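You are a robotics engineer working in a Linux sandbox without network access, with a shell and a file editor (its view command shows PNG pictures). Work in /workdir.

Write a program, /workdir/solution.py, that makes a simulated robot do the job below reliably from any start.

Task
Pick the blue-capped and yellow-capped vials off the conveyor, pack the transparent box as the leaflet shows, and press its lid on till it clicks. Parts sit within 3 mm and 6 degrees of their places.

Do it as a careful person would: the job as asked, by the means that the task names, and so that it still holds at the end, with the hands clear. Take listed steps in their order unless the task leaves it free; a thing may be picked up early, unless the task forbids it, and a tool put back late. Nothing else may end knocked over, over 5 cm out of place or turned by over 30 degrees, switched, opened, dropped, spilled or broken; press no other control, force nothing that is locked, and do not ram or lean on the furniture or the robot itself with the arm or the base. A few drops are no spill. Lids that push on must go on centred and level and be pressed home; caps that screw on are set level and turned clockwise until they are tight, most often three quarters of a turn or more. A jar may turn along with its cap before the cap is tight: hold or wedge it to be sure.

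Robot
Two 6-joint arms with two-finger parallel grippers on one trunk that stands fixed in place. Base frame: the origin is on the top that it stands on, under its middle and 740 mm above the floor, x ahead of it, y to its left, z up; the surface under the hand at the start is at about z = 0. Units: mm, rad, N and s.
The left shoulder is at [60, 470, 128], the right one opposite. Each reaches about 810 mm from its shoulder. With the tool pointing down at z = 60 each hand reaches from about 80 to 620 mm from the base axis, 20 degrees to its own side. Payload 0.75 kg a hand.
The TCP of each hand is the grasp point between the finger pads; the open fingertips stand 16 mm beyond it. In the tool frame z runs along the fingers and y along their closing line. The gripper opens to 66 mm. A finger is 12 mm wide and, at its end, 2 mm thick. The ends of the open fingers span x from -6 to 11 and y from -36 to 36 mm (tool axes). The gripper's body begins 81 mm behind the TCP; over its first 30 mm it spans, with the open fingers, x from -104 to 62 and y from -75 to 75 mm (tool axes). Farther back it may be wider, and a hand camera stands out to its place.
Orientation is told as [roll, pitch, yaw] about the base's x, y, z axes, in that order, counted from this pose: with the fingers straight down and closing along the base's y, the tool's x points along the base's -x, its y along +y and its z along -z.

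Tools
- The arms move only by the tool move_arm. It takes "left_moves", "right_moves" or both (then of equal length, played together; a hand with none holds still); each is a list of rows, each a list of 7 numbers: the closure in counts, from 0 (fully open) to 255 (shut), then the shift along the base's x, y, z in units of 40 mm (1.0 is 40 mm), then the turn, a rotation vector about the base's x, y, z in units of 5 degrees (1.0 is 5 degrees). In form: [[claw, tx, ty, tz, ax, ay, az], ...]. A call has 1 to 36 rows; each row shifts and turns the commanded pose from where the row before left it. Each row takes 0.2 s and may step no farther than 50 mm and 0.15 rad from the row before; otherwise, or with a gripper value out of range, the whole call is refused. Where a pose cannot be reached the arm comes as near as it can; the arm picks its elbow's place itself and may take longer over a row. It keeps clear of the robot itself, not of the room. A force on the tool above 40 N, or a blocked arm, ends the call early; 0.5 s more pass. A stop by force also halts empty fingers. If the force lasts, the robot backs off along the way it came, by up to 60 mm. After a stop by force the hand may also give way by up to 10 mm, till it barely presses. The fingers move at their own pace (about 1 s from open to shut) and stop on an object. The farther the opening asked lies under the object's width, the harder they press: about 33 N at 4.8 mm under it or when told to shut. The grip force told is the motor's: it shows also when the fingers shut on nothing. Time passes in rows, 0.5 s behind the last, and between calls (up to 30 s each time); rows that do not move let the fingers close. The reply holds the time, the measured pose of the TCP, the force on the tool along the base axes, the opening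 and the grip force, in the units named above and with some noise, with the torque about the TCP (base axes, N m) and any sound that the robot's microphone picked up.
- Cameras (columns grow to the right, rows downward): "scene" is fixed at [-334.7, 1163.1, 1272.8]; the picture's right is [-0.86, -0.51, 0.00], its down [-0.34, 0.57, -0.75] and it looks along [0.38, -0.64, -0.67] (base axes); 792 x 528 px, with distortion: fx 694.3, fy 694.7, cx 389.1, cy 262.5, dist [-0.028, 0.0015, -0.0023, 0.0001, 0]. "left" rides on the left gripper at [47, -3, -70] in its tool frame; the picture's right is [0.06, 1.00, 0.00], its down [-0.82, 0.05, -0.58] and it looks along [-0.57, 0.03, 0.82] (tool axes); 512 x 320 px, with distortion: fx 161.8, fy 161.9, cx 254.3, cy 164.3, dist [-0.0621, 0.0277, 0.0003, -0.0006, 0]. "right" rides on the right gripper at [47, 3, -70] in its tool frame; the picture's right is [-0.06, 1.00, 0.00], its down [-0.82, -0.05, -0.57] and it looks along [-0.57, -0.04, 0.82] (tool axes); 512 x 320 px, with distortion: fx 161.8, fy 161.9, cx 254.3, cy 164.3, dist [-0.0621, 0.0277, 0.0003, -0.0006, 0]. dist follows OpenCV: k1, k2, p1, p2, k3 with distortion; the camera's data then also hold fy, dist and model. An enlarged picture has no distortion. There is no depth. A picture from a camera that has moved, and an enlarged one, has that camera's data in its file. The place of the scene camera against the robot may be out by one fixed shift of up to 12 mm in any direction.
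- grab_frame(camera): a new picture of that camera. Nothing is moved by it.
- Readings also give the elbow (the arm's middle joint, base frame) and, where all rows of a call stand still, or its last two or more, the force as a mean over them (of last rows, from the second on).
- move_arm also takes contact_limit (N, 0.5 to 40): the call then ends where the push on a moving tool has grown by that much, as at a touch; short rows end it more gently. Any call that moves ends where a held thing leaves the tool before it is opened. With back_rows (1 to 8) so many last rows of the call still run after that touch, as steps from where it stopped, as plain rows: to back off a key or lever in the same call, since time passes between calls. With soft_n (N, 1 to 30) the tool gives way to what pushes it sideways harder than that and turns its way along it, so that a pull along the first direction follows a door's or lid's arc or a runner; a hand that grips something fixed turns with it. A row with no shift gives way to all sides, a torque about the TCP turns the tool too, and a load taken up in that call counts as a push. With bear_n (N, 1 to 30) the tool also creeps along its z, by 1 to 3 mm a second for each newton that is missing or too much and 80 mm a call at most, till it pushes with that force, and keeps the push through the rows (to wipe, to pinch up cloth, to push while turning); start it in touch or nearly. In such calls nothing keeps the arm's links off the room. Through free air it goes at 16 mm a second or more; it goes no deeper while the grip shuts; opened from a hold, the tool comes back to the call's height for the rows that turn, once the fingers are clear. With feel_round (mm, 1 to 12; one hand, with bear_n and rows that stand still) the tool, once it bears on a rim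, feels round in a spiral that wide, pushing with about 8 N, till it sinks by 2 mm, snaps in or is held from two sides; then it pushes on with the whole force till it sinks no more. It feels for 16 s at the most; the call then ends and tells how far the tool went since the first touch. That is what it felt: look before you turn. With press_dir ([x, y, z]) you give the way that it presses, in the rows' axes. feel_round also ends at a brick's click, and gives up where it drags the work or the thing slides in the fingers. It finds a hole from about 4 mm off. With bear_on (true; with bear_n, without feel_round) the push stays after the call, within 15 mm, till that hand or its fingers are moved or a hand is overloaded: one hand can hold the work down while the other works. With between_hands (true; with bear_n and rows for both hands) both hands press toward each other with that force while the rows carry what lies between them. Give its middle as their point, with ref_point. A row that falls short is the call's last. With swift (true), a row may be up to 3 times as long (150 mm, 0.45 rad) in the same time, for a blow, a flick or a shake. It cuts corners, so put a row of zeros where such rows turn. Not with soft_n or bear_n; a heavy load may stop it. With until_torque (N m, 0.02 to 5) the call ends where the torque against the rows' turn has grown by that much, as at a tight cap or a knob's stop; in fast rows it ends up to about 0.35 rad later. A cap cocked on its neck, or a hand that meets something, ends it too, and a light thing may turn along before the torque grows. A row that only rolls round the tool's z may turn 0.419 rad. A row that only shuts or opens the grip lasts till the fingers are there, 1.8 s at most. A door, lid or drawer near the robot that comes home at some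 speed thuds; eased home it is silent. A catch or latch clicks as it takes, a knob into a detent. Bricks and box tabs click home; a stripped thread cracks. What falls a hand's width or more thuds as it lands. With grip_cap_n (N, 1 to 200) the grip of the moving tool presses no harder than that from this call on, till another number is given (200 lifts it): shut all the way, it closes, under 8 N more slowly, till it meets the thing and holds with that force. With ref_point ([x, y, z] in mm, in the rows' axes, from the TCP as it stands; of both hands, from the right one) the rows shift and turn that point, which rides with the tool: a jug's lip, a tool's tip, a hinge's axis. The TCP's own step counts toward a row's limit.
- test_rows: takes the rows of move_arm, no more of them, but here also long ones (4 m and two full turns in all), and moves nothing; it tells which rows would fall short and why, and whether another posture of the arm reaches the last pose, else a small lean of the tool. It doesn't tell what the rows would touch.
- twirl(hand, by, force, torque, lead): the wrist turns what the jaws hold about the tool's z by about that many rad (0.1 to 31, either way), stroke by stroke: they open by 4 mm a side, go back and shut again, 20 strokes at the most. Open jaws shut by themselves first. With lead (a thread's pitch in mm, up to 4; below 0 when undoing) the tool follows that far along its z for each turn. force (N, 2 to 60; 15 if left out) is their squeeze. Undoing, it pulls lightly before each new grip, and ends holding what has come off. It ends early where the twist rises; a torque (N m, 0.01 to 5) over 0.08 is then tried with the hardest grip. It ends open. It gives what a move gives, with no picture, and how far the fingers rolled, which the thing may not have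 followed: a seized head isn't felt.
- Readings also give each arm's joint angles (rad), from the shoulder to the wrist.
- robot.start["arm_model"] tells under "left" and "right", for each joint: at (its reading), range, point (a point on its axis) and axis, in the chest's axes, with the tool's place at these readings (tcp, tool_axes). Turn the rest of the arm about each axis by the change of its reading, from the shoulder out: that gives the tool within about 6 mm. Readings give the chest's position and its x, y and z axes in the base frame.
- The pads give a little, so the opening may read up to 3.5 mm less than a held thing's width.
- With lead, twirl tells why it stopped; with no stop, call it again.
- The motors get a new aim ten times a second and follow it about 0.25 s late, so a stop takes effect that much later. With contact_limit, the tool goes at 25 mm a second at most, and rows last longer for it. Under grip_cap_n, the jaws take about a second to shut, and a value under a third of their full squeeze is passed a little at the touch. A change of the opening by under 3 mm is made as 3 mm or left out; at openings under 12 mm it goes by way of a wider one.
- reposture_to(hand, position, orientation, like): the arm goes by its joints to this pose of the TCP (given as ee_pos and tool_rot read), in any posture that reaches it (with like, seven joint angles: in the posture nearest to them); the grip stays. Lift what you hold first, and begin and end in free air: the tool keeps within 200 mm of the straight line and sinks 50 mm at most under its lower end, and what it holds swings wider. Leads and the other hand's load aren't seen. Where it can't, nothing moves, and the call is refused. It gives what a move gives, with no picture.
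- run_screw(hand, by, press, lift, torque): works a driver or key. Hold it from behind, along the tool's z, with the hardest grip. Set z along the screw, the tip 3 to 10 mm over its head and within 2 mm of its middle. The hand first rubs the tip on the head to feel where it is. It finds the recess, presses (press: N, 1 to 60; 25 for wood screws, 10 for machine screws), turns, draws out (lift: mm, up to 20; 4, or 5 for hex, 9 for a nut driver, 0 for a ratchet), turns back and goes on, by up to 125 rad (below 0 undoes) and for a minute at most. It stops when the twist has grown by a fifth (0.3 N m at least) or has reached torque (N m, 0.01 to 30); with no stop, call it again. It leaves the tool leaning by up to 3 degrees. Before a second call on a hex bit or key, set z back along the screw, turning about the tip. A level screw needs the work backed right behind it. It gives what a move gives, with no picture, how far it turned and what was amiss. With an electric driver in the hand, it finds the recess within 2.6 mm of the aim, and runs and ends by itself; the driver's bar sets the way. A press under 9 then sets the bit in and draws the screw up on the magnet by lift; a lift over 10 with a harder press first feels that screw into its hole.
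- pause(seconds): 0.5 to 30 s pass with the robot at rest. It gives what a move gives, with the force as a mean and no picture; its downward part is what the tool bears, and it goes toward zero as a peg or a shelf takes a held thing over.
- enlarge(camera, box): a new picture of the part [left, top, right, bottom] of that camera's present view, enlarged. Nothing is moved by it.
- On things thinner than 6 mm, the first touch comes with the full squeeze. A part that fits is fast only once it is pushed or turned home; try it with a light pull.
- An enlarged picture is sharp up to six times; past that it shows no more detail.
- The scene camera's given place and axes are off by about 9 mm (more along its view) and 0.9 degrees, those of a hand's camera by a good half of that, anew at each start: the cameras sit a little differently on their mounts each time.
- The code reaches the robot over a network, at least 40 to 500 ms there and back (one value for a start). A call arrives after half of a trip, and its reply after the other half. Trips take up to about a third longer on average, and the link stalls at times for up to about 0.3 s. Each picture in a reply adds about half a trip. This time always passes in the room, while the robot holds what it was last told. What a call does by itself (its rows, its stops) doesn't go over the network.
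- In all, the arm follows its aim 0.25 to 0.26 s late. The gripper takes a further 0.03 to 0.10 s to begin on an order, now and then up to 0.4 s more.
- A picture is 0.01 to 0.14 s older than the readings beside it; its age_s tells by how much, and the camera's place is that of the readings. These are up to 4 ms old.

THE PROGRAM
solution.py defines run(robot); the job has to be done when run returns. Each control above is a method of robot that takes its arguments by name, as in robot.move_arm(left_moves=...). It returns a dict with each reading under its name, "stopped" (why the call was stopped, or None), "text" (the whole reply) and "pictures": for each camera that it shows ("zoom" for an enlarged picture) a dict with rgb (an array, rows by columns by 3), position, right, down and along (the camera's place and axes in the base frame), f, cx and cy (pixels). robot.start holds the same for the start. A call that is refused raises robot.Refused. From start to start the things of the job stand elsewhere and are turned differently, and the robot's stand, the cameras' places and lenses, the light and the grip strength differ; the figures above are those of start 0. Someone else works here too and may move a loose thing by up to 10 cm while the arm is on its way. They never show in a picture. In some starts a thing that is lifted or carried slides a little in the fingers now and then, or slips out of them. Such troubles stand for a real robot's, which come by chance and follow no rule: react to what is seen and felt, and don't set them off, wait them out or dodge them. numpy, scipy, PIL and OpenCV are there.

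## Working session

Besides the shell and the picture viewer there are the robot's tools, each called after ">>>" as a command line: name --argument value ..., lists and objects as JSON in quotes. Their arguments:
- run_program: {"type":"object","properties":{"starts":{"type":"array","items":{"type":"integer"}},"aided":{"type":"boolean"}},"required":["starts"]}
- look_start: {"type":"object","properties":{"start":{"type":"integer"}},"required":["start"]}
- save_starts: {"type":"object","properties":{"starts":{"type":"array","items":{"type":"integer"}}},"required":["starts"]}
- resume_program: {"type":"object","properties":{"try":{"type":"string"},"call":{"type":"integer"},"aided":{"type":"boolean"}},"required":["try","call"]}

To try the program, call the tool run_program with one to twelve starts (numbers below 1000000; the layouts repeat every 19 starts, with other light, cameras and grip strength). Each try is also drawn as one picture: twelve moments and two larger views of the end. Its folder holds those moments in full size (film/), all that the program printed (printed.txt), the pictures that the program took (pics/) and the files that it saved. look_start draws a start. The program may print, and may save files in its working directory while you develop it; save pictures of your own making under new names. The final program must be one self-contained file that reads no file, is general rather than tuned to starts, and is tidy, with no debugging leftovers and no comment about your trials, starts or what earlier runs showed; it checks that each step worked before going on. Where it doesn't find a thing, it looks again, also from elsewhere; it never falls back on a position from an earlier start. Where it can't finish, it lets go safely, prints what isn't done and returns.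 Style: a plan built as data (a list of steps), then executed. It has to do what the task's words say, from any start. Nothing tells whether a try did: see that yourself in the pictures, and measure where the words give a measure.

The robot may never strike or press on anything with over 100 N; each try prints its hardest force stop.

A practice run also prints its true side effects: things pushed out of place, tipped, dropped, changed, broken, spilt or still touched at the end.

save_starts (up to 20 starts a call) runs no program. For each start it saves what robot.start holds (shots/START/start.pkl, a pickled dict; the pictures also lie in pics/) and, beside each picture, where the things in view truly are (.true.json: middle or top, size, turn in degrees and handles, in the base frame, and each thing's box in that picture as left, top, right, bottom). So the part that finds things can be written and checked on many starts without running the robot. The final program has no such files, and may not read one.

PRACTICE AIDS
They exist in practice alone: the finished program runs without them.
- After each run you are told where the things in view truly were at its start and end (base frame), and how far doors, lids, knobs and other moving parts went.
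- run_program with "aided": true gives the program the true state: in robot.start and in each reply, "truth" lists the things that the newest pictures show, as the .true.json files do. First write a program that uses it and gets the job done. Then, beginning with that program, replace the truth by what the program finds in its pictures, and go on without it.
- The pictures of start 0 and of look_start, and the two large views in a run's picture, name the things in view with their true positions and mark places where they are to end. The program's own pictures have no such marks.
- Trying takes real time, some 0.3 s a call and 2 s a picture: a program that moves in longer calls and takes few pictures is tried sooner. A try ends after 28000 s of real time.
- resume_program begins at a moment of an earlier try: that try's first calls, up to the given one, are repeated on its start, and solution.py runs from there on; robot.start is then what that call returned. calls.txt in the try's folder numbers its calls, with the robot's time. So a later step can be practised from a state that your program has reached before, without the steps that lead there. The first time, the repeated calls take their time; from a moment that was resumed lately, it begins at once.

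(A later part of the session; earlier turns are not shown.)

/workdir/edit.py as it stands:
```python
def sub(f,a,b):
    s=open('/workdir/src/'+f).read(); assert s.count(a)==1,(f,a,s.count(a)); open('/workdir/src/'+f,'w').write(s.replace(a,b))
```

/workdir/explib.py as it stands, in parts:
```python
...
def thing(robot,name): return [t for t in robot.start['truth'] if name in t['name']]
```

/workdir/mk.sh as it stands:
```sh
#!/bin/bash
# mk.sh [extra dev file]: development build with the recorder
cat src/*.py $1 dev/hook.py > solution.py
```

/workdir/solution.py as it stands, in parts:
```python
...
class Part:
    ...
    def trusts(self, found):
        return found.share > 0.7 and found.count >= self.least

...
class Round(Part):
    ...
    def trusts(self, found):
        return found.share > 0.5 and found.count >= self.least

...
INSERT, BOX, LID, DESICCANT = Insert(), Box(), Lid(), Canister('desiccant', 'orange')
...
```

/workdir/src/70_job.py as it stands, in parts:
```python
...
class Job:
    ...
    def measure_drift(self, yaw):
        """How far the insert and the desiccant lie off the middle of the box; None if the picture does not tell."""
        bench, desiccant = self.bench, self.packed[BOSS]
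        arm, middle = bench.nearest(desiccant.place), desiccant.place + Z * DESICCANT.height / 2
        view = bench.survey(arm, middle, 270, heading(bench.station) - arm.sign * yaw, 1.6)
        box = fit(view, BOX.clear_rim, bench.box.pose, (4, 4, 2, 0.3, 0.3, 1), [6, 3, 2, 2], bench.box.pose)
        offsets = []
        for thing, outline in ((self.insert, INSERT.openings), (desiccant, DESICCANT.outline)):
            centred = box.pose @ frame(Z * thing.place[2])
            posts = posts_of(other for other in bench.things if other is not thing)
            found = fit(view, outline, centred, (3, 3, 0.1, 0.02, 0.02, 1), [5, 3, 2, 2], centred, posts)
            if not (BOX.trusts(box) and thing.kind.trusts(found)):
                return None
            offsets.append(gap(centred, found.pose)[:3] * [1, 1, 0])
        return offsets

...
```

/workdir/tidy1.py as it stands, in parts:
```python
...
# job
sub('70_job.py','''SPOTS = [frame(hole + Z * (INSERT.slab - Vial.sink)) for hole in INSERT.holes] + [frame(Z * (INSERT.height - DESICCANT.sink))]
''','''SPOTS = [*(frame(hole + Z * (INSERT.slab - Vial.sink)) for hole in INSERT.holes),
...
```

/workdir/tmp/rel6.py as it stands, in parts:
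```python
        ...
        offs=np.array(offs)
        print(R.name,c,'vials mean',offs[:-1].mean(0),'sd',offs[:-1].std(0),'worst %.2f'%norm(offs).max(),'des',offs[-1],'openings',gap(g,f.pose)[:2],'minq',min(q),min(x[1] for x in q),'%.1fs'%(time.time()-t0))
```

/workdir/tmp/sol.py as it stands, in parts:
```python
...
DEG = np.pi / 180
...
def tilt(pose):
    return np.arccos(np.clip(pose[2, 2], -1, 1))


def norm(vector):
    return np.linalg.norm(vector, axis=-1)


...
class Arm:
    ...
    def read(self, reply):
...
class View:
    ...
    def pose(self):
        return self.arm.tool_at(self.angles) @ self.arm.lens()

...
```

```bash
cd /workdir && python3 - <<'EOF'
s=open('tmp/rel6.py').read()
s=s.replace("print(R.name,c,","print(v.arm.side,c,'eye',(v.pose[:3,3]-box.pose[:3,3]).round(),'box',box.pose[:3,3],'%.2f'%(tilt(box.pose)/DEG),").replace(",'sd',offs[:-1].std(0),'worst %.2f'%norm(offs).max()","").replace(",'minq',min(q),min(x[1] for x in q),'%.1fs'%(time.time()-t0)",",'%.2f'%f.share")
open('tmp/rel7.py','w').write(s)
EOF
python3 tmp/rel7.py 052_705; python3 -c "
import numpy as np
print(np.mean([313,231,272,231,313,273,231,231,272,314,313,272]),np.mean([-38,-40,-38,-80,-80,-79,-212,-170,-211,-212,-170,-171]))"; grep -h -A8 '"large transparent box"' shots/*/*.true.json shots/*/pics/*.true.json 2>/dev/null | head -30
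```

```text
right 2 eye [  5.  -8. 306.] box [ 264.91 -122.38    1.26] 0.04 vials mean [-1.47 -0.61] des [-1.69 -0.5 ] openings [-1.03 -0.47] 0.85
right 4 eye [  5. -12. 307.] box [ 265.05 -122.62    0.95] 0.04 vials mean [-1.64 -0.5 ] des [-1.69 -0.44] openings [-1.05 -0.26] 0.85
right 6 eye [  8. -12. 309.] box [ 264.79 -122.64    0.51] 0.05 vials mean [-1.71 -0.39] des [-1.73 -0.29] openings [-1.2 -0.1] 0.85
right 8 eye [-30.   9. 306.] box [ 264.72 -122.53    0.75] 0.10 vials mean [-1.45 -0.51] des [-2.   -0.31] openings [-1.23 -0.18] 0.84
right 10 eye [-32.  -1. 306.] box [ 264.59 -122.25    0.68] 0.12 vials mean [-1.58 -0.41] des [-2.08 -0.42] openings [-1.35 -0.19] 0.89
right 12 eye [-29.  -8. 305.] box [ 264.53 -122.06    0.77] 0.08 vials mean [-1.53 -0.43] des [-1.92 -0.53] openings [-1.3  -0.22] 0.84
right 14 eye [-14. -29. 305.] box [ 264.27 -122.07    0.91] 0.02 vials mean [-1.64 -0.47] des [-1.87 -0.75] openings [-1.22 -0.33] 0.84
right 16 eye [  2. -33. 305.] box [ 264.34 -122.43    1.  ] 0.06 vials mean [-1.68 -0.52] des [-1.75 -0.72] openings [-1.01 -0.23] 0.85
right 18 eye [ 19. -27. 302.] box [ 264.07 -122.13    1.39] 0.08 vials mean [-1.67 -0.52] des [-1.59 -0.72] openings [-1.35 -0.39] 0.89
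left 21 eye [105. 171. 208.] box [ 263.27 -122.9     0.68] 0.14 vials mean [-1.04 -2.1 ] des [-0.92 -1.46] openings [-0.47 -0.67] 0.78
left 23 eye [-143.   80.  255.] box [ 264.78 -122.76    0.37] 0.08 vials mean [-0.68 -0.86] des [-2.09 -0.26] openings [-1.11 -0.15] 0.75
left 25 eye [-140.   80.  251.] box [ 264.4  -122.89    0.62] 0.13 vials mean [-0.66 -0.85] des [-2.09 -0.26] openings [-0.96 -0.24] 0.77
left 27 eye [-140.   81.  252.] box [ 264.44 -122.67    0.51] 0.11 vials mean [-0.64 -0.84] des [-2.04 -0.2 ] openings [-1.17 -0.2 ] 0.80
left 29 eye [-140.   82.  255.] box [ 264.43 -123.04    0.69] 0.11 vials mean [-0.64 -0.89] des [-2.03 -0.18] openings [-0.95 -0.24] 0.77
left 31 eye [-115.  117.  255.] box [ 264.44 -124.08    0.04] 0.03 vials mean [-0.75 -0.43] des [-1.77  0.43] openings [-1.42  0.5 ] 0.80
left 33 eye [-79. 141. 254.] box [ 264.67 -122.48    0.85] 0.11 vials mean [-0.88 -1.4 ] des [-1.76 -0.38] openings [-1.16 -0.45] 0.91
left 35 eye [  1. 164. 255.] box [ 265.15 -121.73    0.86] 0.03 vials mean [-1.42 -1.69] des [-1.75 -0.7 ] openings [-1.37 -0.67] 0.90
left 37 eye [ 44. 158. 251.] box [ 264.73 -122.12    1.18] 0.07 vials mean [-1.68 -1.65] des [-1.59 -0.55] openings [-1.3  -0.76] 0.91
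272.1666666666667 -125.08333333333333
{"time_s": 0.0, "things": [{"name": "vial insert", "centre": [127.0, 235.0, 19.0], "size": [223.0, 133.0, 38.0], "yaw": -65.0, "tilt": 0, "foot_top_z": [0.0, 38.0], "box": [264, -24, 336, 13]}, {"name": "blue-capped sample vial", "centre": [435.0, 325.0, 74.0], "size": [24.0, 24.0, 48.0], "yaw": -102.0, "tilt": 0, "foot_top_z": [50.0, 98.0]}, {"name": "blue-capped sample vial", "centre": [436.0, 265.0, 74.0], "size": [24.0, 24.0, 48.0], "yaw": -87.0, "tilt": 0, "foot_top_z": [50.0, 98.0], "box": [312, 157, 323, 180]}, {"name": "yellow-capped solvent vial", "centre": [421.0, 383.0, 74.0], "size": [24.0, 24.0, 48.0], "yaw": -111.0, "tilt": 0, "foot_top_z": [50.0, 98.0], "box": [379, 151, 401, 161]}, {"name": "blue-capped sample vial", "centre": [432.0, 152.0, 74.0], "size": [24.0, 24.0, 48.0], "yaw": -117.0, "tilt": 0, "foot_top_z": [50.0, 98.0], "box": [250, 149, 265, 176]}, {"name": "blue-capped sample vial", "centre": [421.0, 82.0, 74.0], "size": [24.0, 24.0, 48.0], "yaw": 57.0, "tilt": 0, "foot_top_z": [50.0, 98.0], "box": [204, 144, 223, 169]}, {"name": "yellow-capped solvent vial", "centre": [429.0, 33.0, 74.0], "size": [24.0, 24.0, 48.0], "yaw": -91.0, "tilt": 0, "foot_top_z": [50.0, 98.0]}, {"name": "blue-capped sample vial", "centre": [434.0, -146.0, 74.0], "size": [24.0, 24.0, 48.0], "yaw": -117.0, "tilt": 0, "foot_top_z": [50.0, 98.0], "box": [58, 144, 97, 160]}, {"name": "yellow-capped solvent vial", "centre": [434.0, -207.0, 74.0], "size": [24.0, 24.0, 48.0], "yaw": -138.0, "tilt": 0, "foot_top_z": [50.0, 98.0], "box": [19, 142, 63, 159]}, {"name": "blue-capped sample vial", "centre": [428.0, -278.0, 74.0], "size": [24.0, 24.0, 48.0], "yaw": -89.0, "tilt": 0, "foot_top_z": [50.0, 98.0], "box": [-86, 134, 12, 155]}, {"name":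 "blue-capped sample vial", "centre": [427.0, -325.0, 74.0], "size": [24.0, 24.0, 48.0], "yaw": -108.0, "tilt": 0, "foot_top_z": [50.0, 98.0], "box": [-102, 131, -34, 156]}, {"name": "yellow-capped solvent vial", "centre": [428.0, -387.0, 74.0], "size": [24.0, 24.0, 48.0], "yaw": -125.0, "tilt": 0, "foot_top_z": [50.0, 98.0]}, {"name": "desiccant canister", "centre": [297.0, -186.0, 16.0], "size": [19.0, 19.0, 32.0], "yaw": 4.0, "tilt": 0, "foot_top_z": [0.0, 32.0], "box": [-21, 34, 41, 61]}, {"name": "transparent lid", "centre": [267.0, -340.0, 16.0], "size": [232.0, 142.0, 31.0], "yaw": 151.0, "tilt": 0, "foot_top_z": [0.0, 31.0], "box": [-165, -74, -22, 114]}, {"name": "red-capped sample vial", "centre": [434.0, -84.0, 74.0], "size": [24.0, 24.0, 48.0], "yaw": -134.0, "tilt": 0, "foot_top_z": [50.0, 98.0]}, {"name": "large transparent box", "centre": [275.0, -25.0, 31.0], "size": [232.0, 142.0, 62.0], "yaw": -90.0, "tilt": 0, "foot_top_z": [0.0, 62.0], "box": [-142, -95, 224, 107]}]}
--
{"time_s": 0.0, "things": [{"name": "vial insert", "centre": [127.0, 235.0, 19.0], "size": [223.0, 133.0, 38.0], "yaw": -65.0, "tilt": 0, "foot_top_z": [0.0, 38.0], "box": [505, -84, 619, -17]}, {"name": "blue-capped sample vial", "centre": [435.0, 325.0, 74.0], "size": [24.0, 24.0, 48.0], "yaw": -102.0, "tilt": 0, "foot_top_z": [50.0, 98.0], "box": [567, 129, 609, 149]}, {"name": "blue-capped sample vial", "centre": [436.0, 265.0, 74.0], "size": [24.0, 24.0, 48.0], "yaw": -87.0, "tilt": 0, "foot_top_z": [50.0, 98.0], "box": [506, 133, 609, 155]}, {"name": "yellow-capped solvent vial", "centre": [421.0, 383.0, 74.0], "size": [24.0, 24.0, 48.0], "yaw": -111.0, "tilt": 0, "foot_top_z": [50.0, 98.0]}, {"name": "blue-capped sample vial", "centre": [432.0, 152.0, 74.0], "size": [24.0, 24.0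, 48.0], "yaw": -117.0, "tilt": 0, "foot_top_z": [50.0, 98.0], "box": [430, 142, 481, 160]}, {"name": "blue-capped sample vial", "centre": [421.0, 82.0, 74.0], "size": [24.0, 24.0, 48.0], "yaw": 57.0, "tilt": 0, "foot_top_z": [50.0, 98.0], "box": [395, 143, 418, 149]}, {"name": "yellow-capped solvent vial", "centre": [429.0, 33.0, 74.0], "size": [24.0, 24.0, 48.0], "yaw": -91.0, "tilt": 0, "foot_top_z": [50.0, 98.0]}, {"name": "blue-capped sample vial", "centre": [434.0, -146.0, 74.0], "size": [24.0, 24.0, 48.0], "yaw": -117.0, "tilt": 0, "foot_top_z": [50.0, 98.0], "box": [259, 160, 276, 188]}, {"name": "yellow-capped solvent vial", "centre": [434.0, -207.0, 74.0], "size": [24.0, 24.0, 48.0], "yaw": -138.0, "tilt": 0, "foot_top_z": [50.0, 98.0], "box": [221, 163, 239, 190]}, {"name": "blue-capped sample vial", "centre": [428.0, -278.0, 74.0], "size": [24.0, 24.0, 48.0], "yaw": -89.0, "tilt": 0, "foot_top_z": [50.0, 98.0], "box": [179, 165, 201, 191]}, {"name": "blue-capped sample vial", "centre": [427.0, -325.0, 74.0], "size": [24.0, 24.0, 48.0], "yaw": -108.0, "tilt": 0, "foot_top_z": [50.0, 98.0]}, {"name": "yellow-capped solvent vial", "centre": [428.0, -387.0, 74.0], "size": [24.0, 24.0, 48.0], "yaw": -125.0, "tilt": 0, "foot_top_z": [50.0, 98.0]}, {"name": "desiccant canister", "centre": [297.0, -186.0, 16.0], "size": [19.0, 19.0, 32.0], "yaw": 4.0, "tilt": 0, "foot_top_z": [0.0, 32.0], "box": [226, 75, 240, 90]}, {"name": "transparent lid", "centre": [267.0, -340.0, 16.0], "size": [232.0, 142.0, 31.0], "yaw": 151.0, "tilt": 0, "foot_top_z": [0.0, 31.0], "box": [61, -37, 194, 144]}, {"name": "red-capped sample vial", "centre": [434.0, -84.0, 74.0], "size": [24.0, 24.0, 48.0], "yaw": -134.0, "tilt": 0, "foot_top_z": [50.0, 98.0], "box": [295, 157, 316, 184]}, {"name":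 "large transparent box", "centre": [275.0, -25.0, 31.0], "size": [232.0, 142.0, 62.0], "yaw": -90.0, "tilt": 0, "foot_top_z": [0.0, 62.0], "box": [256, -54, 522, 118]}]}
--
{"time_s": 0.0, "things": [{"name": "vial insert", "centre": [127.0, 235.0, 19.0], "size": [223.0, 133.0, 38.0], "yaw": -65.0, "tilt": 0, "foot_top_z": [0.0, 38.0], "box": [224, 248, 343, 316]}, {"name": "blue-capped sample vial", "centre": [435.0, 325.0, 74.0], "size": [24.0, 24.0, 48.0], "yaw": -102.0, "tilt": 0, "foot_top_z": [50.0, 98.0], "box": [370, 184, 380, 206]}, {"name": "blue-capped sample vial", "centre": [436.0, 265.0, 74.0], "size": [24.0, 24.0, 48.0], "yaw": -87.0, "tilt": 0, "foot_top_z": [50.0, 98.0], "box": [384, 194, 395, 216]}, {"name": "yellow-capped solvent vial", "centre": [421.0, 383.0, 74.0], "size": [24.0, 24.0, 48.0], "yaw": -111.0, "tilt": 0, "foot_top_z": [50.0, 98.0], "box": [352, 177, 362, 198]}, {"name": "blue-capped sample vial", "centre": [432.0, 152.0, 74.0], "size": [24.0, 24.0, 48.0], "yaw": -117.0, "tilt": 0, "foot_top_z": [50.0, 98.0], "box": [412, 215, 422, 238]}, {"name": "blue-capped sample vial", "centre": [421.0, 82.0, 74.0], "size": [24.0, 24.0, 48.0], "yaw": 57.0, "tilt": 0, "foot_top_z": [50.0, 98.0], "box": [427, 230, 438, 253]}, {"name": "yellow-capped solvent vial", "centre": [429.0, 33.0, 74.0], "size": [24.0, 24.0, 48.0], "yaw": -91.0, "tilt": 0, "foot_top_z": [50.0, 98.0], "box": [444, 239, 453, 262]}, {"name": "blue-capped sample vial", "centre": [434.0, -146.0, 74.0], "size": [24.0, 24.0, 48.0], "yaw": -117.0, "tilt": 0, "foot_top_z": [50.0, 98.0]}, {"name": "yellow-capped solvent vial", "centre": [434.0, -207.0, 74.0], "size": [24.0, 24.0, 48.0], "yaw": -138.0, "tilt": 0, "foot_top_z": [50.0, 98.0], "box": [524, 294, 539, 320]}, {"name": "blue-capped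 sample vial", "centre": [428.0, -278.0, 74.0], "size": [24.0, 24.0, 48.0], "yaw": -89.0, "tilt": 0, "foot_top_z": [50.0, 98.0], "box": [548, 314, 564, 340]}, {"name": "blue-capped sample vial", "centre": [427.0, -325.0, 74.0], "size": [24.0, 24.0, 48.0], "yaw": -108.0, "tilt": 0, "foot_top_z": [50.0, 98.0], "box": [567, 327, 583, 355]}, {"name": "yellow-capped solvent vial", "centre": [428.0, -387.0, 74.0], "size": [24.0, 24.0, 48.0], "yaw": -125.0, "tilt": 0, "foot_top_z": [50.0, 98.0], "box": [593, 346, 611, 374]}, {"name": "desiccant canister", "centre": [297.0, -186.0, 16.0], "size": [19.0, 19.0, 32.0], "yaw": 4.0, "tilt": 0, "foot_top_z": [0.0, 32.0], "box": [463, 342, 472, 361]}, {"name": "transparent lid", "centre": [267.0, -340.0, 16.0], "size": [232.0, 142.0, 31.0], "yaw": 151.0, "tilt": 0, "foot_top_z": [0.0, 31.0], "box": [441, 376, 591, 446]}, {"name": "red-capped sample vial", "centre": [434.0, -84.0, 74.0], "size": [24.0, 24.0, 48.0], "yaw": -134.0, "tilt": 0, "foot_top_z": [50.0, 98.0]}, {"name": "large transparent box", "centre": [275.0, -25.0, 31.0], "size": [232.0, 142.0, 62.0], "yaw": -90.0, "tilt": 0, "foot_top_z": [0.0, 62.0], "box": [347, 257, 473, 361]}]}
--
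{"time_s": 0.0, "things": [{"name": "vial insert", "centre": [214.0, 239.0, 19.0], "size": [223.0, 133.0, 38.0], "yaw": 165.0, "tilt": 0, "foot_top_z": [0.0, 38.0], "box": [281, -42, 472, 105]}, {"name": "blue-capped sample vial", "centre": [426.0, 276.0, 74.0], "size": [24.0, 24.0, 48.0], "yaw": -102.0, "tilt": 0, "foot_top_z": [50.0, 98.0]}, {"name": "yellow-capped solvent vial", "centre": [425.0, 215.0, 74.0], "size": [24.0, 24.0, 48.0], "yaw": -135.0, "tilt": 0, "foot_top_z": [50.0, 98.0], "box": [304, 152, 325, 180]}, {"name": "blue-capped sample vial", "centre": [432.0, 152.0, 74.0], "size": [24.0, 24.0, 48.0], "yaw": -117.0, "tilt": 0, "foot_top_z": [50.0, 98.0], "box": [268, 151, 283, 179]}, {"name": "blue-capped sample vial", "centre": [435.0, 95.0, 74.0], "size": [24.0, 24.0, 48.0], "yaw": -50.0, "tilt": 0, "foot_top_z": [50.0, 98.0], "box": [231, 149, 248, 176]}, {"name": "yellow-capped solvent vial", "centre": [429.0, 33.0, 74.0], "size": [24.0, 24.0, 48.0], "yaw": -91.0, "tilt": 0, "foot_top_z": [50.0, 98.0], "box": [191, 142, 213, 169]}, {"name": "blue-capped sample vial", "centre": [435.0, -17.0, 74.0], "size": [24.0, 24.0, 48.0], "yaw": -88.0, "tilt": 0, "foot_top_z": [50.0, 98.0]}, {"name": "blue-capped sample vial", "centre": [434.0, -146.0, 74.0], "size": [24.0, 24.0, 48.0], "yaw": -117.0, "tilt": 0, "foot_top_z": [50.0, 98.0], "box": [80, 134, 115, 148]}, {"name": "yellow-capped solvent vial", "centre": [434.0, -227.0, 74.0], "size": [24.0, 24.0, 48.0], "yaw": 66.0, "tilt": 0, "foot_top_z": [50.0, 98.0], "box": [21, 129, 72, 155]}, {"name": "blue-capped sample vial", "centre": [438.0, -371.0, 74.0], "size": [24.0, 24.0, 48.0], "yaw": -166.0, "tilt": 0, "foot_top_z": [50.0, 98.0], "box": [-104, 115, -24, 146]}, {"name": "blue-capped sample vial", "centre":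 [427.0, -325.0, 74.0], "size": [24.0, 24.0, 48.0], "yaw": -108.0, "tilt": 0, "foot_top_z": [50.0, 98.0], "box": [-90, 113, 8, 144]}, {"name": "yellow-capped solvent vial", "centre": [421.0, -443.0, 74.0], "size": [24.0, 24.0, 48.0], "yaw": -67.0, "tilt": 0, "foot_top_z": [50.0, 98.0]}, {"name": "desiccant canister", "centre": [543.0, -113.0, 16.0], "size": [19.0, 19.0, 32.0], "yaw": -82.0, "tilt": 0, "foot_top_z": [0.0, 32.0]}, {"name": "transparent lid", "centre": [260.0, -489.0, 16.0], "size": [232.0, 142.0, 31.0], "yaw": 63.0, "tilt": 0, "foot_top_z": [0.0, 31.0], "box": [-128, 17, -79, 72]}, {"name": "red-capped sample vial", "centre": [434.0, -84.0, 74.0], "size": [24.0, 24.0, 48.0], "yaw": -134.0, "tilt": 0, "foot_top_z": [50.0, 98.0]}, {"name": "large transparent box", "centre": [275.0, -25.0, 31.0], "size": [232.0, 142.0, 62.0], "yaw": -90.0, "tilt": 0, "foot_top_z": [0.0, 62.0], "box": [-25, -58, 250, 104]}]}
--
{"time_s": 0.0, "things": [{"name": "vial insert", "centre": [214.0, 239.0, 19.0], "size": [223.0, 133.0, 38.0], "yaw": 165.0, "tilt": 0, "foot_top_z": [0.0, 38.0], "box": [426, -106, 687, 78]}, {"name": "blue-capped sample vial", "centre": [426.0, 276.0, 74.0], "size": [24.0, 24.0, 48.0], "yaw": -102.0, "tilt": 0, "foot_top_z": [50.0, 98.0], "box": [504, 126, 535, 132]}, {"name": "yellow-capped solvent vial", "centre": [425.0, 215.0, 74.0], "size": [24.0, 24.0, 48.0], "yaw": -135.0, "tilt": 0, "foot_top_z": [50.0, 98.0], "box": [461, 132, 482, 138]}, {"name": "blue-capped sample vial", "centre": [432.0, 152.0, 74.0], "size": [24.0, 24.0, 48.0], "yaw": -117.0, "tilt": 0, "foot_top_z": [50.0, 98.0]}, {"name": "blue-capped sample vial", "centre": [435.0, 95.0, 74.0], "size": [24.0, 24.0, 48.0], "yaw": -50.0, "tilt": 0, "foot_top_z": [50.0, 98.0]}, {"name":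 "yellow-capped solvent vial", "centre": [429.0, 33.0, 74.0], "size": [24.0, 24.0, 48.0], "yaw": -91.0, "tilt": 0, "foot_top_z": [50.0, 98.0], "box": [354, 160, 372, 171]}, {"name": "blue-capped sample vial", "centre": [435.0, -17.0, 74.0], "size": [24.0, 24.0, 48.0], "yaw": -88.0, "tilt": 0, "foot_top_z": [50.0, 98.0]}, {"name": "blue-capped sample vial", "centre": [434.0, -146.0, 74.0], "size": [24.0, 24.0, 48.0], "yaw": -117.0, "tilt": 0, "foot_top_z": [50.0, 98.0], "box": [247, 158, 261, 185]}, {"name": "yellow-capped solvent vial", "centre": [434.0, -227.0, 74.0], "size": [24.0, 24.0, 48.0], "yaw": 66.0, "tilt": 0, "foot_top_z": [50.0, 98.0], "box": [194, 163, 215, 189]}, {"name": "blue-capped sample vial", "centre": [438.0, -371.0, 74.0], "size": [24.0, 24.0, 48.0], "yaw": -166.0, "tilt": 0, "foot_top_z": [50.0, 98.0], "box": [108, 176, 137, 199]}, {"name": "blue-capped sample vial", "centre": [427.0, -325.0, 74.0], "size": [24.0, 24.0, 48.0], "yaw": -108.0, "tilt": 0, "foot_top_z": [50.0, 98.0], "box": [132, 165, 154, 189]}, {"name": "yellow-capped solvent vial", "centre": [421.0, -443.0, 74.0], "size": [24.0, 24.0, 48.0], "yaw": -67.0, "tilt": 0, "foot_top_z": [50.0, 98.0]}, {"name": "desiccant canister", "centre": [543.0, -113.0, 16.0], "size": [19.0, 19.0, 32.0], "yaw": -82.0, "tilt": 0, "foot_top_z": [0.0, 32.0], "box": [268, 188, 277, 204]}, {"name": "transparent lid", "centre": [260.0, -489.0, 16.0], "size": [232.0, 142.0, 31.0], "yaw": 63.0, "tilt": 0, "foot_top_z": [0.0, 31.0], "box": [-161, -65, 108, 139]}, {"name": "red-capped sample vial", "centre": [434.0, -84.0, 74.0], "size": [24.0, 24.0, 48.0], "yaw": -134.0, "tilt": 0, "foot_top_z": [50.0, 98.0], "box": [282, 155, 302, 181]}, {"name": "large transparent box", "centre": [275.0, -25.0, 31.0], "size":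 [232.0, 142.0, 62.0], "yaw": -90.0, "tilt": 0, "foot_top_z": [0.0, 62.0], "box": [236, -44, 481, 114]}]}
< truncated lines 29-40 >
...sample vial", "centre": [439.0, 355.0, 74.0], "size": [24.0, 24.0, 48.0], "yaw": -102.0, "tilt": 0, "foot_top_z": [50.0, 98.0]}, {"name": "blue-capped sample vial", "centre": [426.0, 276.0, 74.0], "size": [24.0, 24.0, 48.0], "yaw": -102.0, "tilt": 0, "foot_top_z": [50.0, 98.0], "box": [545, 99, 613, 128]}, {"name": "yellow-capped solvent vial", "centre": [439.0, 202.0, 74.0], "size": [24.0, 24.0, 48.0], "yaw": 127.0, "tilt": 0, "foot_top_z": [50.0, 98.0], "box": [480, 117, 561, 145]}, {"name": "blue-capped sample vial", "centre": [432.0, 152.0, 74.0], "size": [24.0, 24.0, 48.0], "yaw": -117.0, "tilt": 0, "foot_top_z": [50.0, 98.0], "box": [451, 118, 515, 145]}, {"name": "blue-capped sample vial", "centre": [435.0, 95.0, 74.0], "size": [24.0, 24.0, 48.0], "yaw": -50.0, "tilt": 0, "foot_top_z": [50.0, 98.0], "box": [417, 125, 465, 149]}, {"name": "yellow-capped solvent vial", "centre": [429.0, 33.0, 74.0], "size": [24.0, 24.0, 48.0], "yaw": -91.0, "tilt": 0, "foot_top_z": [50.0, 98.0], "box": [385, 125, 424, 149]}, {"name": "blue-capped sample vial", "centre": [426.0, -26.0, 74.0], "size": [24.0, 24.0, 48.0], "yaw": -84.0, "tilt": 0, "foot_top_z": [50.0, 98.0], "box": [353, 126, 387, 147]}, {"name": "blue-capped sample vial", "centre": [421.0, -129.0, 74.0], "size": [24.0, 24.0, 48.0], "yaw": 150.0, "tilt": 0, "foot_top_z": [50.0, 98.0], "box": [295, 129, 319, 154]}, {"name": "yellow-capped solvent vial", "centre": [434.0, -207.0, 74.0], "size": [24.0, 24.0, 48.0], "yaw": -138.0, "tilt": 0, "foot_top_z": [50.0, 98.0], "box": [248, 138, 265, 166]}, {"name": "blue-capped sample vial", "centre": [423.0, -268.0, 74.0], "size": [24.0, 24.0, 48.0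], "yaw": -91.0, "tilt": 0, "foot_top_z": [50.0, 98.0], "box": [210, 136, 225, 163]}, {"name": "blue-capped sample vial", "centre": [427.0, -325.0, 74.0], "size": [24.0, 24.0, 48.0], "yaw": -108.0, "tilt": 0, "foot_top_z": [50.0, 98.0], "box": [171, 141, 190, 154]}, {"name": "yellow-capped solvent vial", "centre": [428.0, -387.0, 74.0], "size": [24.0, 24.0, 48.0], "yaw": -125.0, "tilt": 0, "foot_top_z": [50.0, 98.0], "box": [124, 145, 156, 171]}, {"name": "desiccant canister", "centre": [149.0, 15.0, 16.0], "size": [19.0, 19.0, 32.0], "yaw": -5.0, "tilt": 0, "foot_top_z": [0.0, 32.0]}, {"name": "transparent lid", "centre": [257.0, -308.0, 16.0], "size": [232.0, 142.0, 31.0], "yaw": 10.0, "tilt": 0, "foot_top_z": [0.0, 31.0], "box": [78, -34, 244, 116]}, {"name": "large transparent box", "centre": [275.0, -25.0, 31.0], "size": [232.0, 142.0, 62.0], "yaw": -90.0, "tilt": 0, "foot_top_z": [0.0, 62.0], "box": [290, -79, 605, 86]}]}
--
{"time_s": 0.0, "things": [{"name": "vial insert", "centre": [198.0, 255.0, 19.0], "size": [223.0, 133.0, 38.0], "yaw": 95.0, "tilt": 0, "foot_top_z": [0.0, 38.0], "box": [245, 242, 333, 305]}, {"name": "blue-capped sample vial", "centre": [439.0, 355.0, 74.0], "size": [24.0, 24.0, 48.0], "yaw": -102.0, "tilt": 0, "foot_top_z": [50.0, 98.0], "box": [337, 197, 345, 214]}, {"name": "blue-capped sample vial", "centre": [426.0, 276.0, 74.0], "size": [24.0, 24.0, 48.0], "yaw": -102.0, "tilt": 0, "foot_top_z": [50.0, 98.0], "box": [348, 212, 357, 228]}, {"name": "yellow-capped solvent vial", "centre": [439.0, 202.0, 74.0], "size": [24.0, 24.0, 48.0], "yaw": 127.0, "tilt": 0, "foot_top_z": [50.0, 98.0], "box": [367, 221, 376, 239]}, {"name": "blue-capped sample vial", "centre": [432.0, 152.0, 74.0], "size": [24.0, 24.0, 48.0], "yaw": -117.0, "tilt": 0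, "foot_top_z": [50.0, 98.0], "box": [375, 230, 384, 249]}, {"name": "blue-capped sample vial", "centre": [435.0, 95.0, 74.0], "size": [24.0, 24.0, 48.0], "yaw": -50.0, "tilt": 0, "foot_top_z": [50.0, 98.0], "box": [388, 240, 397, 258]}, {"name": "yellow-capped solvent vial", "centre": [429.0, 33.0, 74.0], "size": [24.0, 24.0, 48.0], "yaw": -91.0, "tilt": 0, "foot_top_z": [50.0, 98.0], "box": [401, 253, 410, 272]}, {"name": "blue-capped sample vial", "centre": [426.0, -26.0, 74.0], "size": [24.0, 24.0, 48.0], "yaw": -84.0, "tilt": 0, "foot_top_z": [50.0, 98.0], "box": [414, 264, 423, 271]}, {"name": "blue-capped sample vial", "centre": [421.0, -129.0, 74.0], "size": [24.0, 24.0, 48.0], "yaw": 150.0, "tilt": 0, "foot_top_z": [50.0, 98.0]}, {"name": "yellow-capped solvent vial", "centre": [434.0, -207.0, 74.0], "size": [24.0, 24.0, 48.0], "yaw": -138.0, "tilt": 0, "foot_top_z": [50.0, 98.0], "box": [462, 300, 473, 321]}, {"name": "blue-capped sample vial", "centre": [423.0, -268.0, 74.0], "size": [24.0, 24.0, 48.0], "yaw": -91.0, "tilt": 0, "foot_top_z": [50.0, 98.0], "box": [476, 316, 487, 336]}, {"name": "blue-capped sample vial", "centre": [427.0, -325.0, 74.0], "size": [24.0, 24.0, 48.0], "yaw": -108.0, "tilt": 0, "foot_top_z": [50.0, 98.0], "box": [494, 329, 505, 350]}, {"name": "yellow-capped solvent vial", "centre": [428.0, -387.0, 74.0], "size": [24.0, 24.0, 48.0], "yaw": -125.0, "tilt": 0, "foot_top_z": [50.0, 98.0], "box": [513, 344, 525, 365]}, {"name": "desiccant canister", "centre": [149.0, 15.0, 16.0], "size": [19.0, 19.0, 32.0], "yaw": -5.0, "tilt": 0, "foot_top_z": [0.0, 32.0], "box": [316, 319, 324, 333]}, {"name": "transparent lid", "centre": [257.0, -308.0, 16.0], "size": [232.0, 142.0, 31.0], "yaw": 10.0, "tilt": 0, "foot_top_z": [0.0, 31.0], "box": [379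, 346, 493, 427]}, {"name": "large transparent box", "centre": [275.0, -25.0, 31.0], "size": [232.0, 142.0, 62.0], "yaw": -90.0, "tilt": 0, "foot_top_z": [0.0, 62.0], "box": [322, 267, 407, 355]}]}
--
{"time_s": 0.0, "things": [{"name": "vial insert", "centre": [182.0, 309.0, 19.0], "size": [223.0, 133.0, 38.0], "yaw": -15.0, "tilt": 0, "foot_top_z": [0.0, 38.0], "box": [222, -24, 334, 89]}, {"name": "blue-capped sample vial", "centre": [421.0, 423.0, 74.0], "size": [24.0, 24.0, 48.0], "yaw": -124.0, "tilt": 0, "foot_top_z": [50.0, 98.0]}, {"name": "blue-capped sample vial", "centre": [435.0, 374.0, 74.0], "size": [24.0, 24.0, 48.0], "yaw": -103.0, "tilt": 0, "foot_top_z": [50.0, 98.0], "box": [282, 146, 297, 165]}, {"name": "yellow-capped solvent vial", "centre": [425.0, 316.0, 74.0], "size": [24.0, 24.0, 48.0], "yaw": -135.0, "tilt": 0, "foot_top_z": [50.0, 98.0], "box": [258, 140, 270, 159]}, {"name": "blue-capped sample vial", "centre": [432.0, 252.0, 74.0], "size": [24.0, 24.0, 48.0], "yaw": -117.0, "tilt": 0, "foot_top_z": [50.0, 98.0], "box": [228, 139, 241, 159]}, {"name": "blue-capped sample vial", "centre": [424.0, 470.0, 74.0], "size": [24.0, 24.0, 48.0], "yaw": 94.0, "tilt": 0, "foot_top_z": [50.0, 98.0]}, {"name": "yellow-capped solvent vial", "centre": [429.0, 133.0, 74.0], "size": [24.0, 24.0, 48.0], "yaw": -91.0, "tilt": 0, "foot_top_z": [50.0, 98.0]}, {"name": "blue-capped sample vial", "centre": [426.0, 74.0, 74.0], "size": [24.0, 24.0, 48.0], "yaw": -84.0, "tilt": 0, "foot_top_z": [50.0, 98.0], "box": [140, 130, 162, 148]}, {"name": "blue-capped sample vial", "centre": [435.0, -96.0, 74.0], "size": [24.0, 24.0, 48.0], "yaw": 16.0, "tilt": 0, "foot_top_z": [50.0, 98.0], "box": [52, 128, 88, 147]}, {"name": "yellow-capped solvent vial", "centre": [422.0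, 178.0, 74.0], "size": [24.0, 24.0, 48.0], "yaw": 35.0, "tilt": 0, "foot_top_z": [50.0, 98.0], "box": [198, 134, 208, 152]}, {"name": "blue-capped sample vial", "centre": [425.0, -166.0, 74.0], "size": [24.0, 24.0, 48.0], "yaw": -90.0, "tilt": 0, "foot_top_z": [50.0, 98.0], "box": [0, 118, 49, 139]}, {"name": "blue-capped sample vial", "centre": [427.0, -225.0, 74.0], "size": [24.0, 24.0, 48.0], "yaw": -108.0, "tilt": 0, "foot_top_z": [50.0, 98.0], "box": [-53, 113, 16, 136]}, {"name": "yellow-capped solvent vial", "centre": [429.0, -304.0, 74.0], "size": [24.0, 24.0, 48.0], "yaw": 47.0, "tilt": 0, "foot_top_z": [50.0, 98.0], "box": [-105, 106, -41, 130]}, {"name": "desiccant canister", "centre": [139.0, 92.0, 16.0], "size": [19.0, 19.0, 32.0], "yaw": -102.0, "tilt": 0, "foot_top_z": [0.0, 32.0]}, {"name": "transparent lid", "centre": [166.0, -270.0, 16.0], "size": [232.0, 142.0, 31.0], "yaw": -55.0, "tilt": 0, "foot_top_z": [0.0, 31.0], "box": [-181, -107, -104, -29]}, {"name": "large transparent box", "centre": [275.0, 75.0, 31.0], "size": [232.0, 142.0, 62.0], "yaw": -90.0, "tilt": 0, "foot_top_z": [0.0, 62.0], "box": [5, -38, 213, 104]}]}
--
{"time_s": 0.0, "things": [{"name": "vial insert", "centre": [182.0, 309.0, 19.0], "size": [223.0, 133.0, 38.0], "yaw": -15.0, "tilt": 0, "foot_top_z": [0.0, 38.0]}, {"name": "blue-capped sample vial", "centre": [421.0, 423.0, 74.0], "size": [24.0, 24.0, 48.0], "yaw": -124.0, "tilt": 0, "foot_top_z": [50.0, 98.0]}, {"name": "blue-capped sample vial", "centre": [435.0, 374.0, 74.0], "size": [24.0, 24.0, 48.0], "yaw": -103.0, "tilt": 0, "foot_top_z": [50.0, 98.0]}, {"name": "yellow-capped solvent vial", "centre": [425.0, 316.0, 74.0], "size": [24.0, 24.0, 48.0], "yaw": -135.0, "tilt": 0, "foot_top_z": [50.0, 98.0]}, {"name": "blue-capped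 sample vial", "centre": [432.0, 252.0, 74.0], "size": [24.0, 24.0, 48.0], "yaw": -117.0, "tilt": 0, "foot_top_z": [50.0, 98.0]}, {"name": "blue-capped sample vial", "centre": [424.0, 470.0, 74.0], "size": [24.0, 24.0, 48.0], "yaw": 94.0, "tilt": 0, "foot_top_z": [50.0, 98.0]}, {"name": "yellow-capped solvent vial", "centre": [429.0, 133.0, 74.0], "size": [24.0, 24.0, 48.0], "yaw": -91.0, "tilt": 0, "foot_top_z": [50.0, 98.0]}, {"name": "blue-capped sample vial", "centre": [426.0, 74.0, 74.0], "size": [24.0, 24.0, 48.0], "yaw": -84.0, "tilt": 0, "foot_top_z": [50.0, 98.0]}, {"name": "blue-capped sample vial", "centre": [435.0, -96.0, 74.0], "size": [24.0, 24.0, 48.0], "yaw": 16.0, "tilt": 0, "foot_top_z": [50.0, 98.0]}, {"name": "yellow-capped solvent vial", "centre": [422.0, 178.0, 74.0], "size": [24.0, 24.0, 48.0], "yaw": 35.0, "tilt": 0, "foot_top_z": [50.0, 98.0]}, {"name": "blue-capped sample vial", "centre": [425.0, -166.0, 74.0], "size": [24.0, 24.0, 48.0], "yaw": -90.0, "tilt": 0, "foot_top_z": [50.0, 98.0]}, {"name": "blue-capped sample vial", "centre": [427.0, -225.0, 74.0], "size": [24.0, 24.0, 48.0], "yaw": -108.0, "tilt": 0, "foot_top_z": [50.0, 98.0], "box": [529, 95, 614, 127]}, {"name": "yellow-capped solvent vial", "centre": [429.0, -304.0, 74.0], "size": [24.0, 24.0, 48.0], "yaw": 47.0, "tilt": 0, "foot_top_z": [50.0, 98.0], "box": [457, 106, 544, 137]}, {"name": "desiccant canister", "centre": [139.0, 92.0, 16.0], "size": [19.0, 19.0, 32.0], "yaw": -102.0, "tilt": 0, "foot_top_z": [0.0, 32.0]}, {"name": "transparent lid", "centre": [166.0, -270.0, 16.0], "size": [232.0, 142.0, 31.0], "yaw": -55.0, "tilt": 0, "foot_top_z": [0.0, 31.0], "box": [509, -76, 594, -19]}, {"name": "large transparent box", "centre": [275.0, 75.0, 31.0], "size": [232.0, 142.0, 62.0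], "yaw": -90.0, "tilt": 0, "foot_top_z": [0.0, 62.0]}]}
--
{"time_s": 0.0, "things": [{"name": "vial insert", "centre": [182.0, 309.0, 19.0], "size": [223.0, 133.0, 38.0], "yaw": -15.0, "tilt": 0, "foot_top_z": [0.0, 38.0], "box": [257, 166, 345, 207]}, {"name": "blue-capped sample vial", "centre": [421.0, 423.0, 74.0], "size": [24.0, 24.0, 48.0], "yaw": -124.0, "tilt": 0, "foot_top_z": [50.0, 98.0], "box": [369, 115, 378, 135]}, {"name": "blue-capped sample vial", "centre": [435.0, 374.0, 74.0], "size": [24.0, 24.0, 48.0], "yaw": -103.0, "tilt": 0, "foot_top_z": [50.0, 98.0], "box": [380, 124, 388, 142]}, {"name": "yellow-capped solvent vial", "centre": [425.0, 316.0, 74.0], "size": [24.0, 24.0, 48.0], "yaw": -135.0, "tilt": 0, "foot_top_z": [50.0, 98.0], "box": [383, 136, 392, 156]}, {"name": "blue-capped sample vial", "centre": [432.0, 252.0, 74.0], "size": [24.0, 24.0, 48.0], "yaw": -117.0, "tilt": 0, "foot_top_z": [50.0, 98.0], "box": [393, 149, 403, 168]}, {"name": "blue-capped sample vial", "centre": [424.0, 470.0, 74.0], "size": [24.0, 24.0, 48.0], "yaw": 94.0, "tilt": 0, "foot_top_z": [50.0, 98.0], "box": [366, 107, 374, 125]}, {"name": "yellow-capped solvent vial", "centre": [429.0, 133.0, 74.0], "size": [24.0, 24.0, 48.0], "yaw": -91.0, "tilt": 0, "foot_top_z": [50.0, 98.0], "box": [408, 176, 419, 196]}, {"name": "blue-capped sample vial", "centre": [426.0, 74.0, 74.0], "size": [24.0, 24.0, 48.0], "yaw": -84.0, "tilt": 0, "foot_top_z": [50.0, 98.0], "box": [416, 191, 426, 212]}, {"name": "blue-capped sample vial", "centre": [435.0, -96.0, 74.0], "size": [24.0, 24.0, 48.0], "yaw": 16.0, "tilt": 0, "foot_top_z": [50.0, 98.0], "box": [448, 238, 461, 260]}, {"name": "yellow-capped solvent vial", "centre": [422.0, 178.0, 74.0], "size": [24.0, 24.0, 48.0], "yaw": 35.0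, "tilt": 0, "foot_top_z": [50.0, 98.0], "box": [399, 166, 409, 186]}, {"name": "blue-capped sample vial", "centre": [425.0, -166.0, 74.0], "size": [24.0, 24.0, 48.0], "yaw": -90.0, "tilt": 0, "foot_top_z": [50.0, 98.0], "box": [457, 262, 471, 284]}, {"name": "blue-capped sample vial", "centre": [427.0, -225.0, 74.0], "size": [24.0, 24.0, 48.0], "yaw": -108.0, "tilt": 0, "foot_top_z": [50.0, 98.0], "box": [470, 282, 484, 304]}, {"name": "yellow-capped solvent vial", "centre": [429.0, -304.0, 74.0], "size": [24.0, 24.0, 48.0], "yaw": 47.0, "tilt": 0, "foot_top_z": [50.0, 98.0], "box": [488, 311, 504, 335]}, {"name": "desiccant canister", "centre": [139.0, 92.0, 16.0], "size": [19.0, 19.0, 32.0], "yaw": -102.0, "tilt": 0, "foot_top_z": [0.0, 32.0], "box": [300, 235, 309, 250]}, {"name": "transparent lid", "centre": [166.0, -270.0, 16.0], "size": [232.0, 142.0, 31.0], "yaw": -55.0, "tilt": 0, "foot_top_z": [0.0, 31.0], "box": [293, 345, 412, 426]}, {"name": "large transparent box", "centre": [275.0, 75.0, 31.0], "size": [232.0, 142.0, 62.0], "yaw": -90.0, "tilt": 0, "foot_top_z": [0.0, 62.0], "box": [319, 184, 407, 278]}]}
--
```

```bash
cd /workdir && python3 - <<'EOF'
from edit import sub
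sub('70_job.py',"if not (BOX.trusts(box) and thing.kind.trusts(found)):","if not (BOX.trusts(box) and found.share > 0.5 and found.count >= thing.kind.least):")
EOF
awk 'length>120' src/*.py; ./mk.sh; sed -n '/def measure_drift/,/def close_lid/p' solution.py
```

```text
    def measure_drift(self, yaw):
        """How far the insert and the desiccant lie off the middle of the box; None if the picture does not tell."""
        bench, desiccant = self.bench, self.packed[BOSS]
        arm, middle = bench.nearest(desiccant.place), desiccant.place + Z * DESICCANT.height / 2
        view = bench.survey(arm, middle, 270, heading(bench.station) - arm.sign * yaw, 1.6)
        box = fit(view, BOX.clear_rim, bench.box.pose, (4, 4, 2, 0.3, 0.3, 1), [6, 3, 2, 2], bench.box.pose)
        offsets = []
        for thing, outline in ((self.insert, INSERT.openings), (desiccant, DESICCANT.outline)):
            centred = box.pose @ frame(Z * thing.place[2])
            posts = posts_of(other for other in bench.things if other is not thing)
            found = fit(view, outline, centred, (3, 3, 0.1, 0.02, 0.02, 1), [5, 3, 2, 2], centred, posts)
            if not (BOX.trusts(box) and found.share > 0.5 and found.count >= thing.kind.least):
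                return None
            offsets.append(gap(centred, found.pose)[:3] * [1, 1, 0])
        return offsets

    def centre_insert(self):
        """Seating the parts shoves the insert about within its play.  If it has gone far, it is drawn back
        by the desiccant, so that all parts end near their places in the box as well as in the insert."""
        desiccant = self.packed[BOSS]
        for drift, handle in filter(None, map(self.measure_drift, self.centring_looks)):
            if norm(drift) < GREATEST_DRIFT:
                return
            arm = self.hands.slide(desiccant, -handle - BORE_PLAY * drift / norm(drift))
            self.confirm(arm, desiccant)
        print('The insert is left where its play in the box has let it go.')

    def close_lid(self):
```

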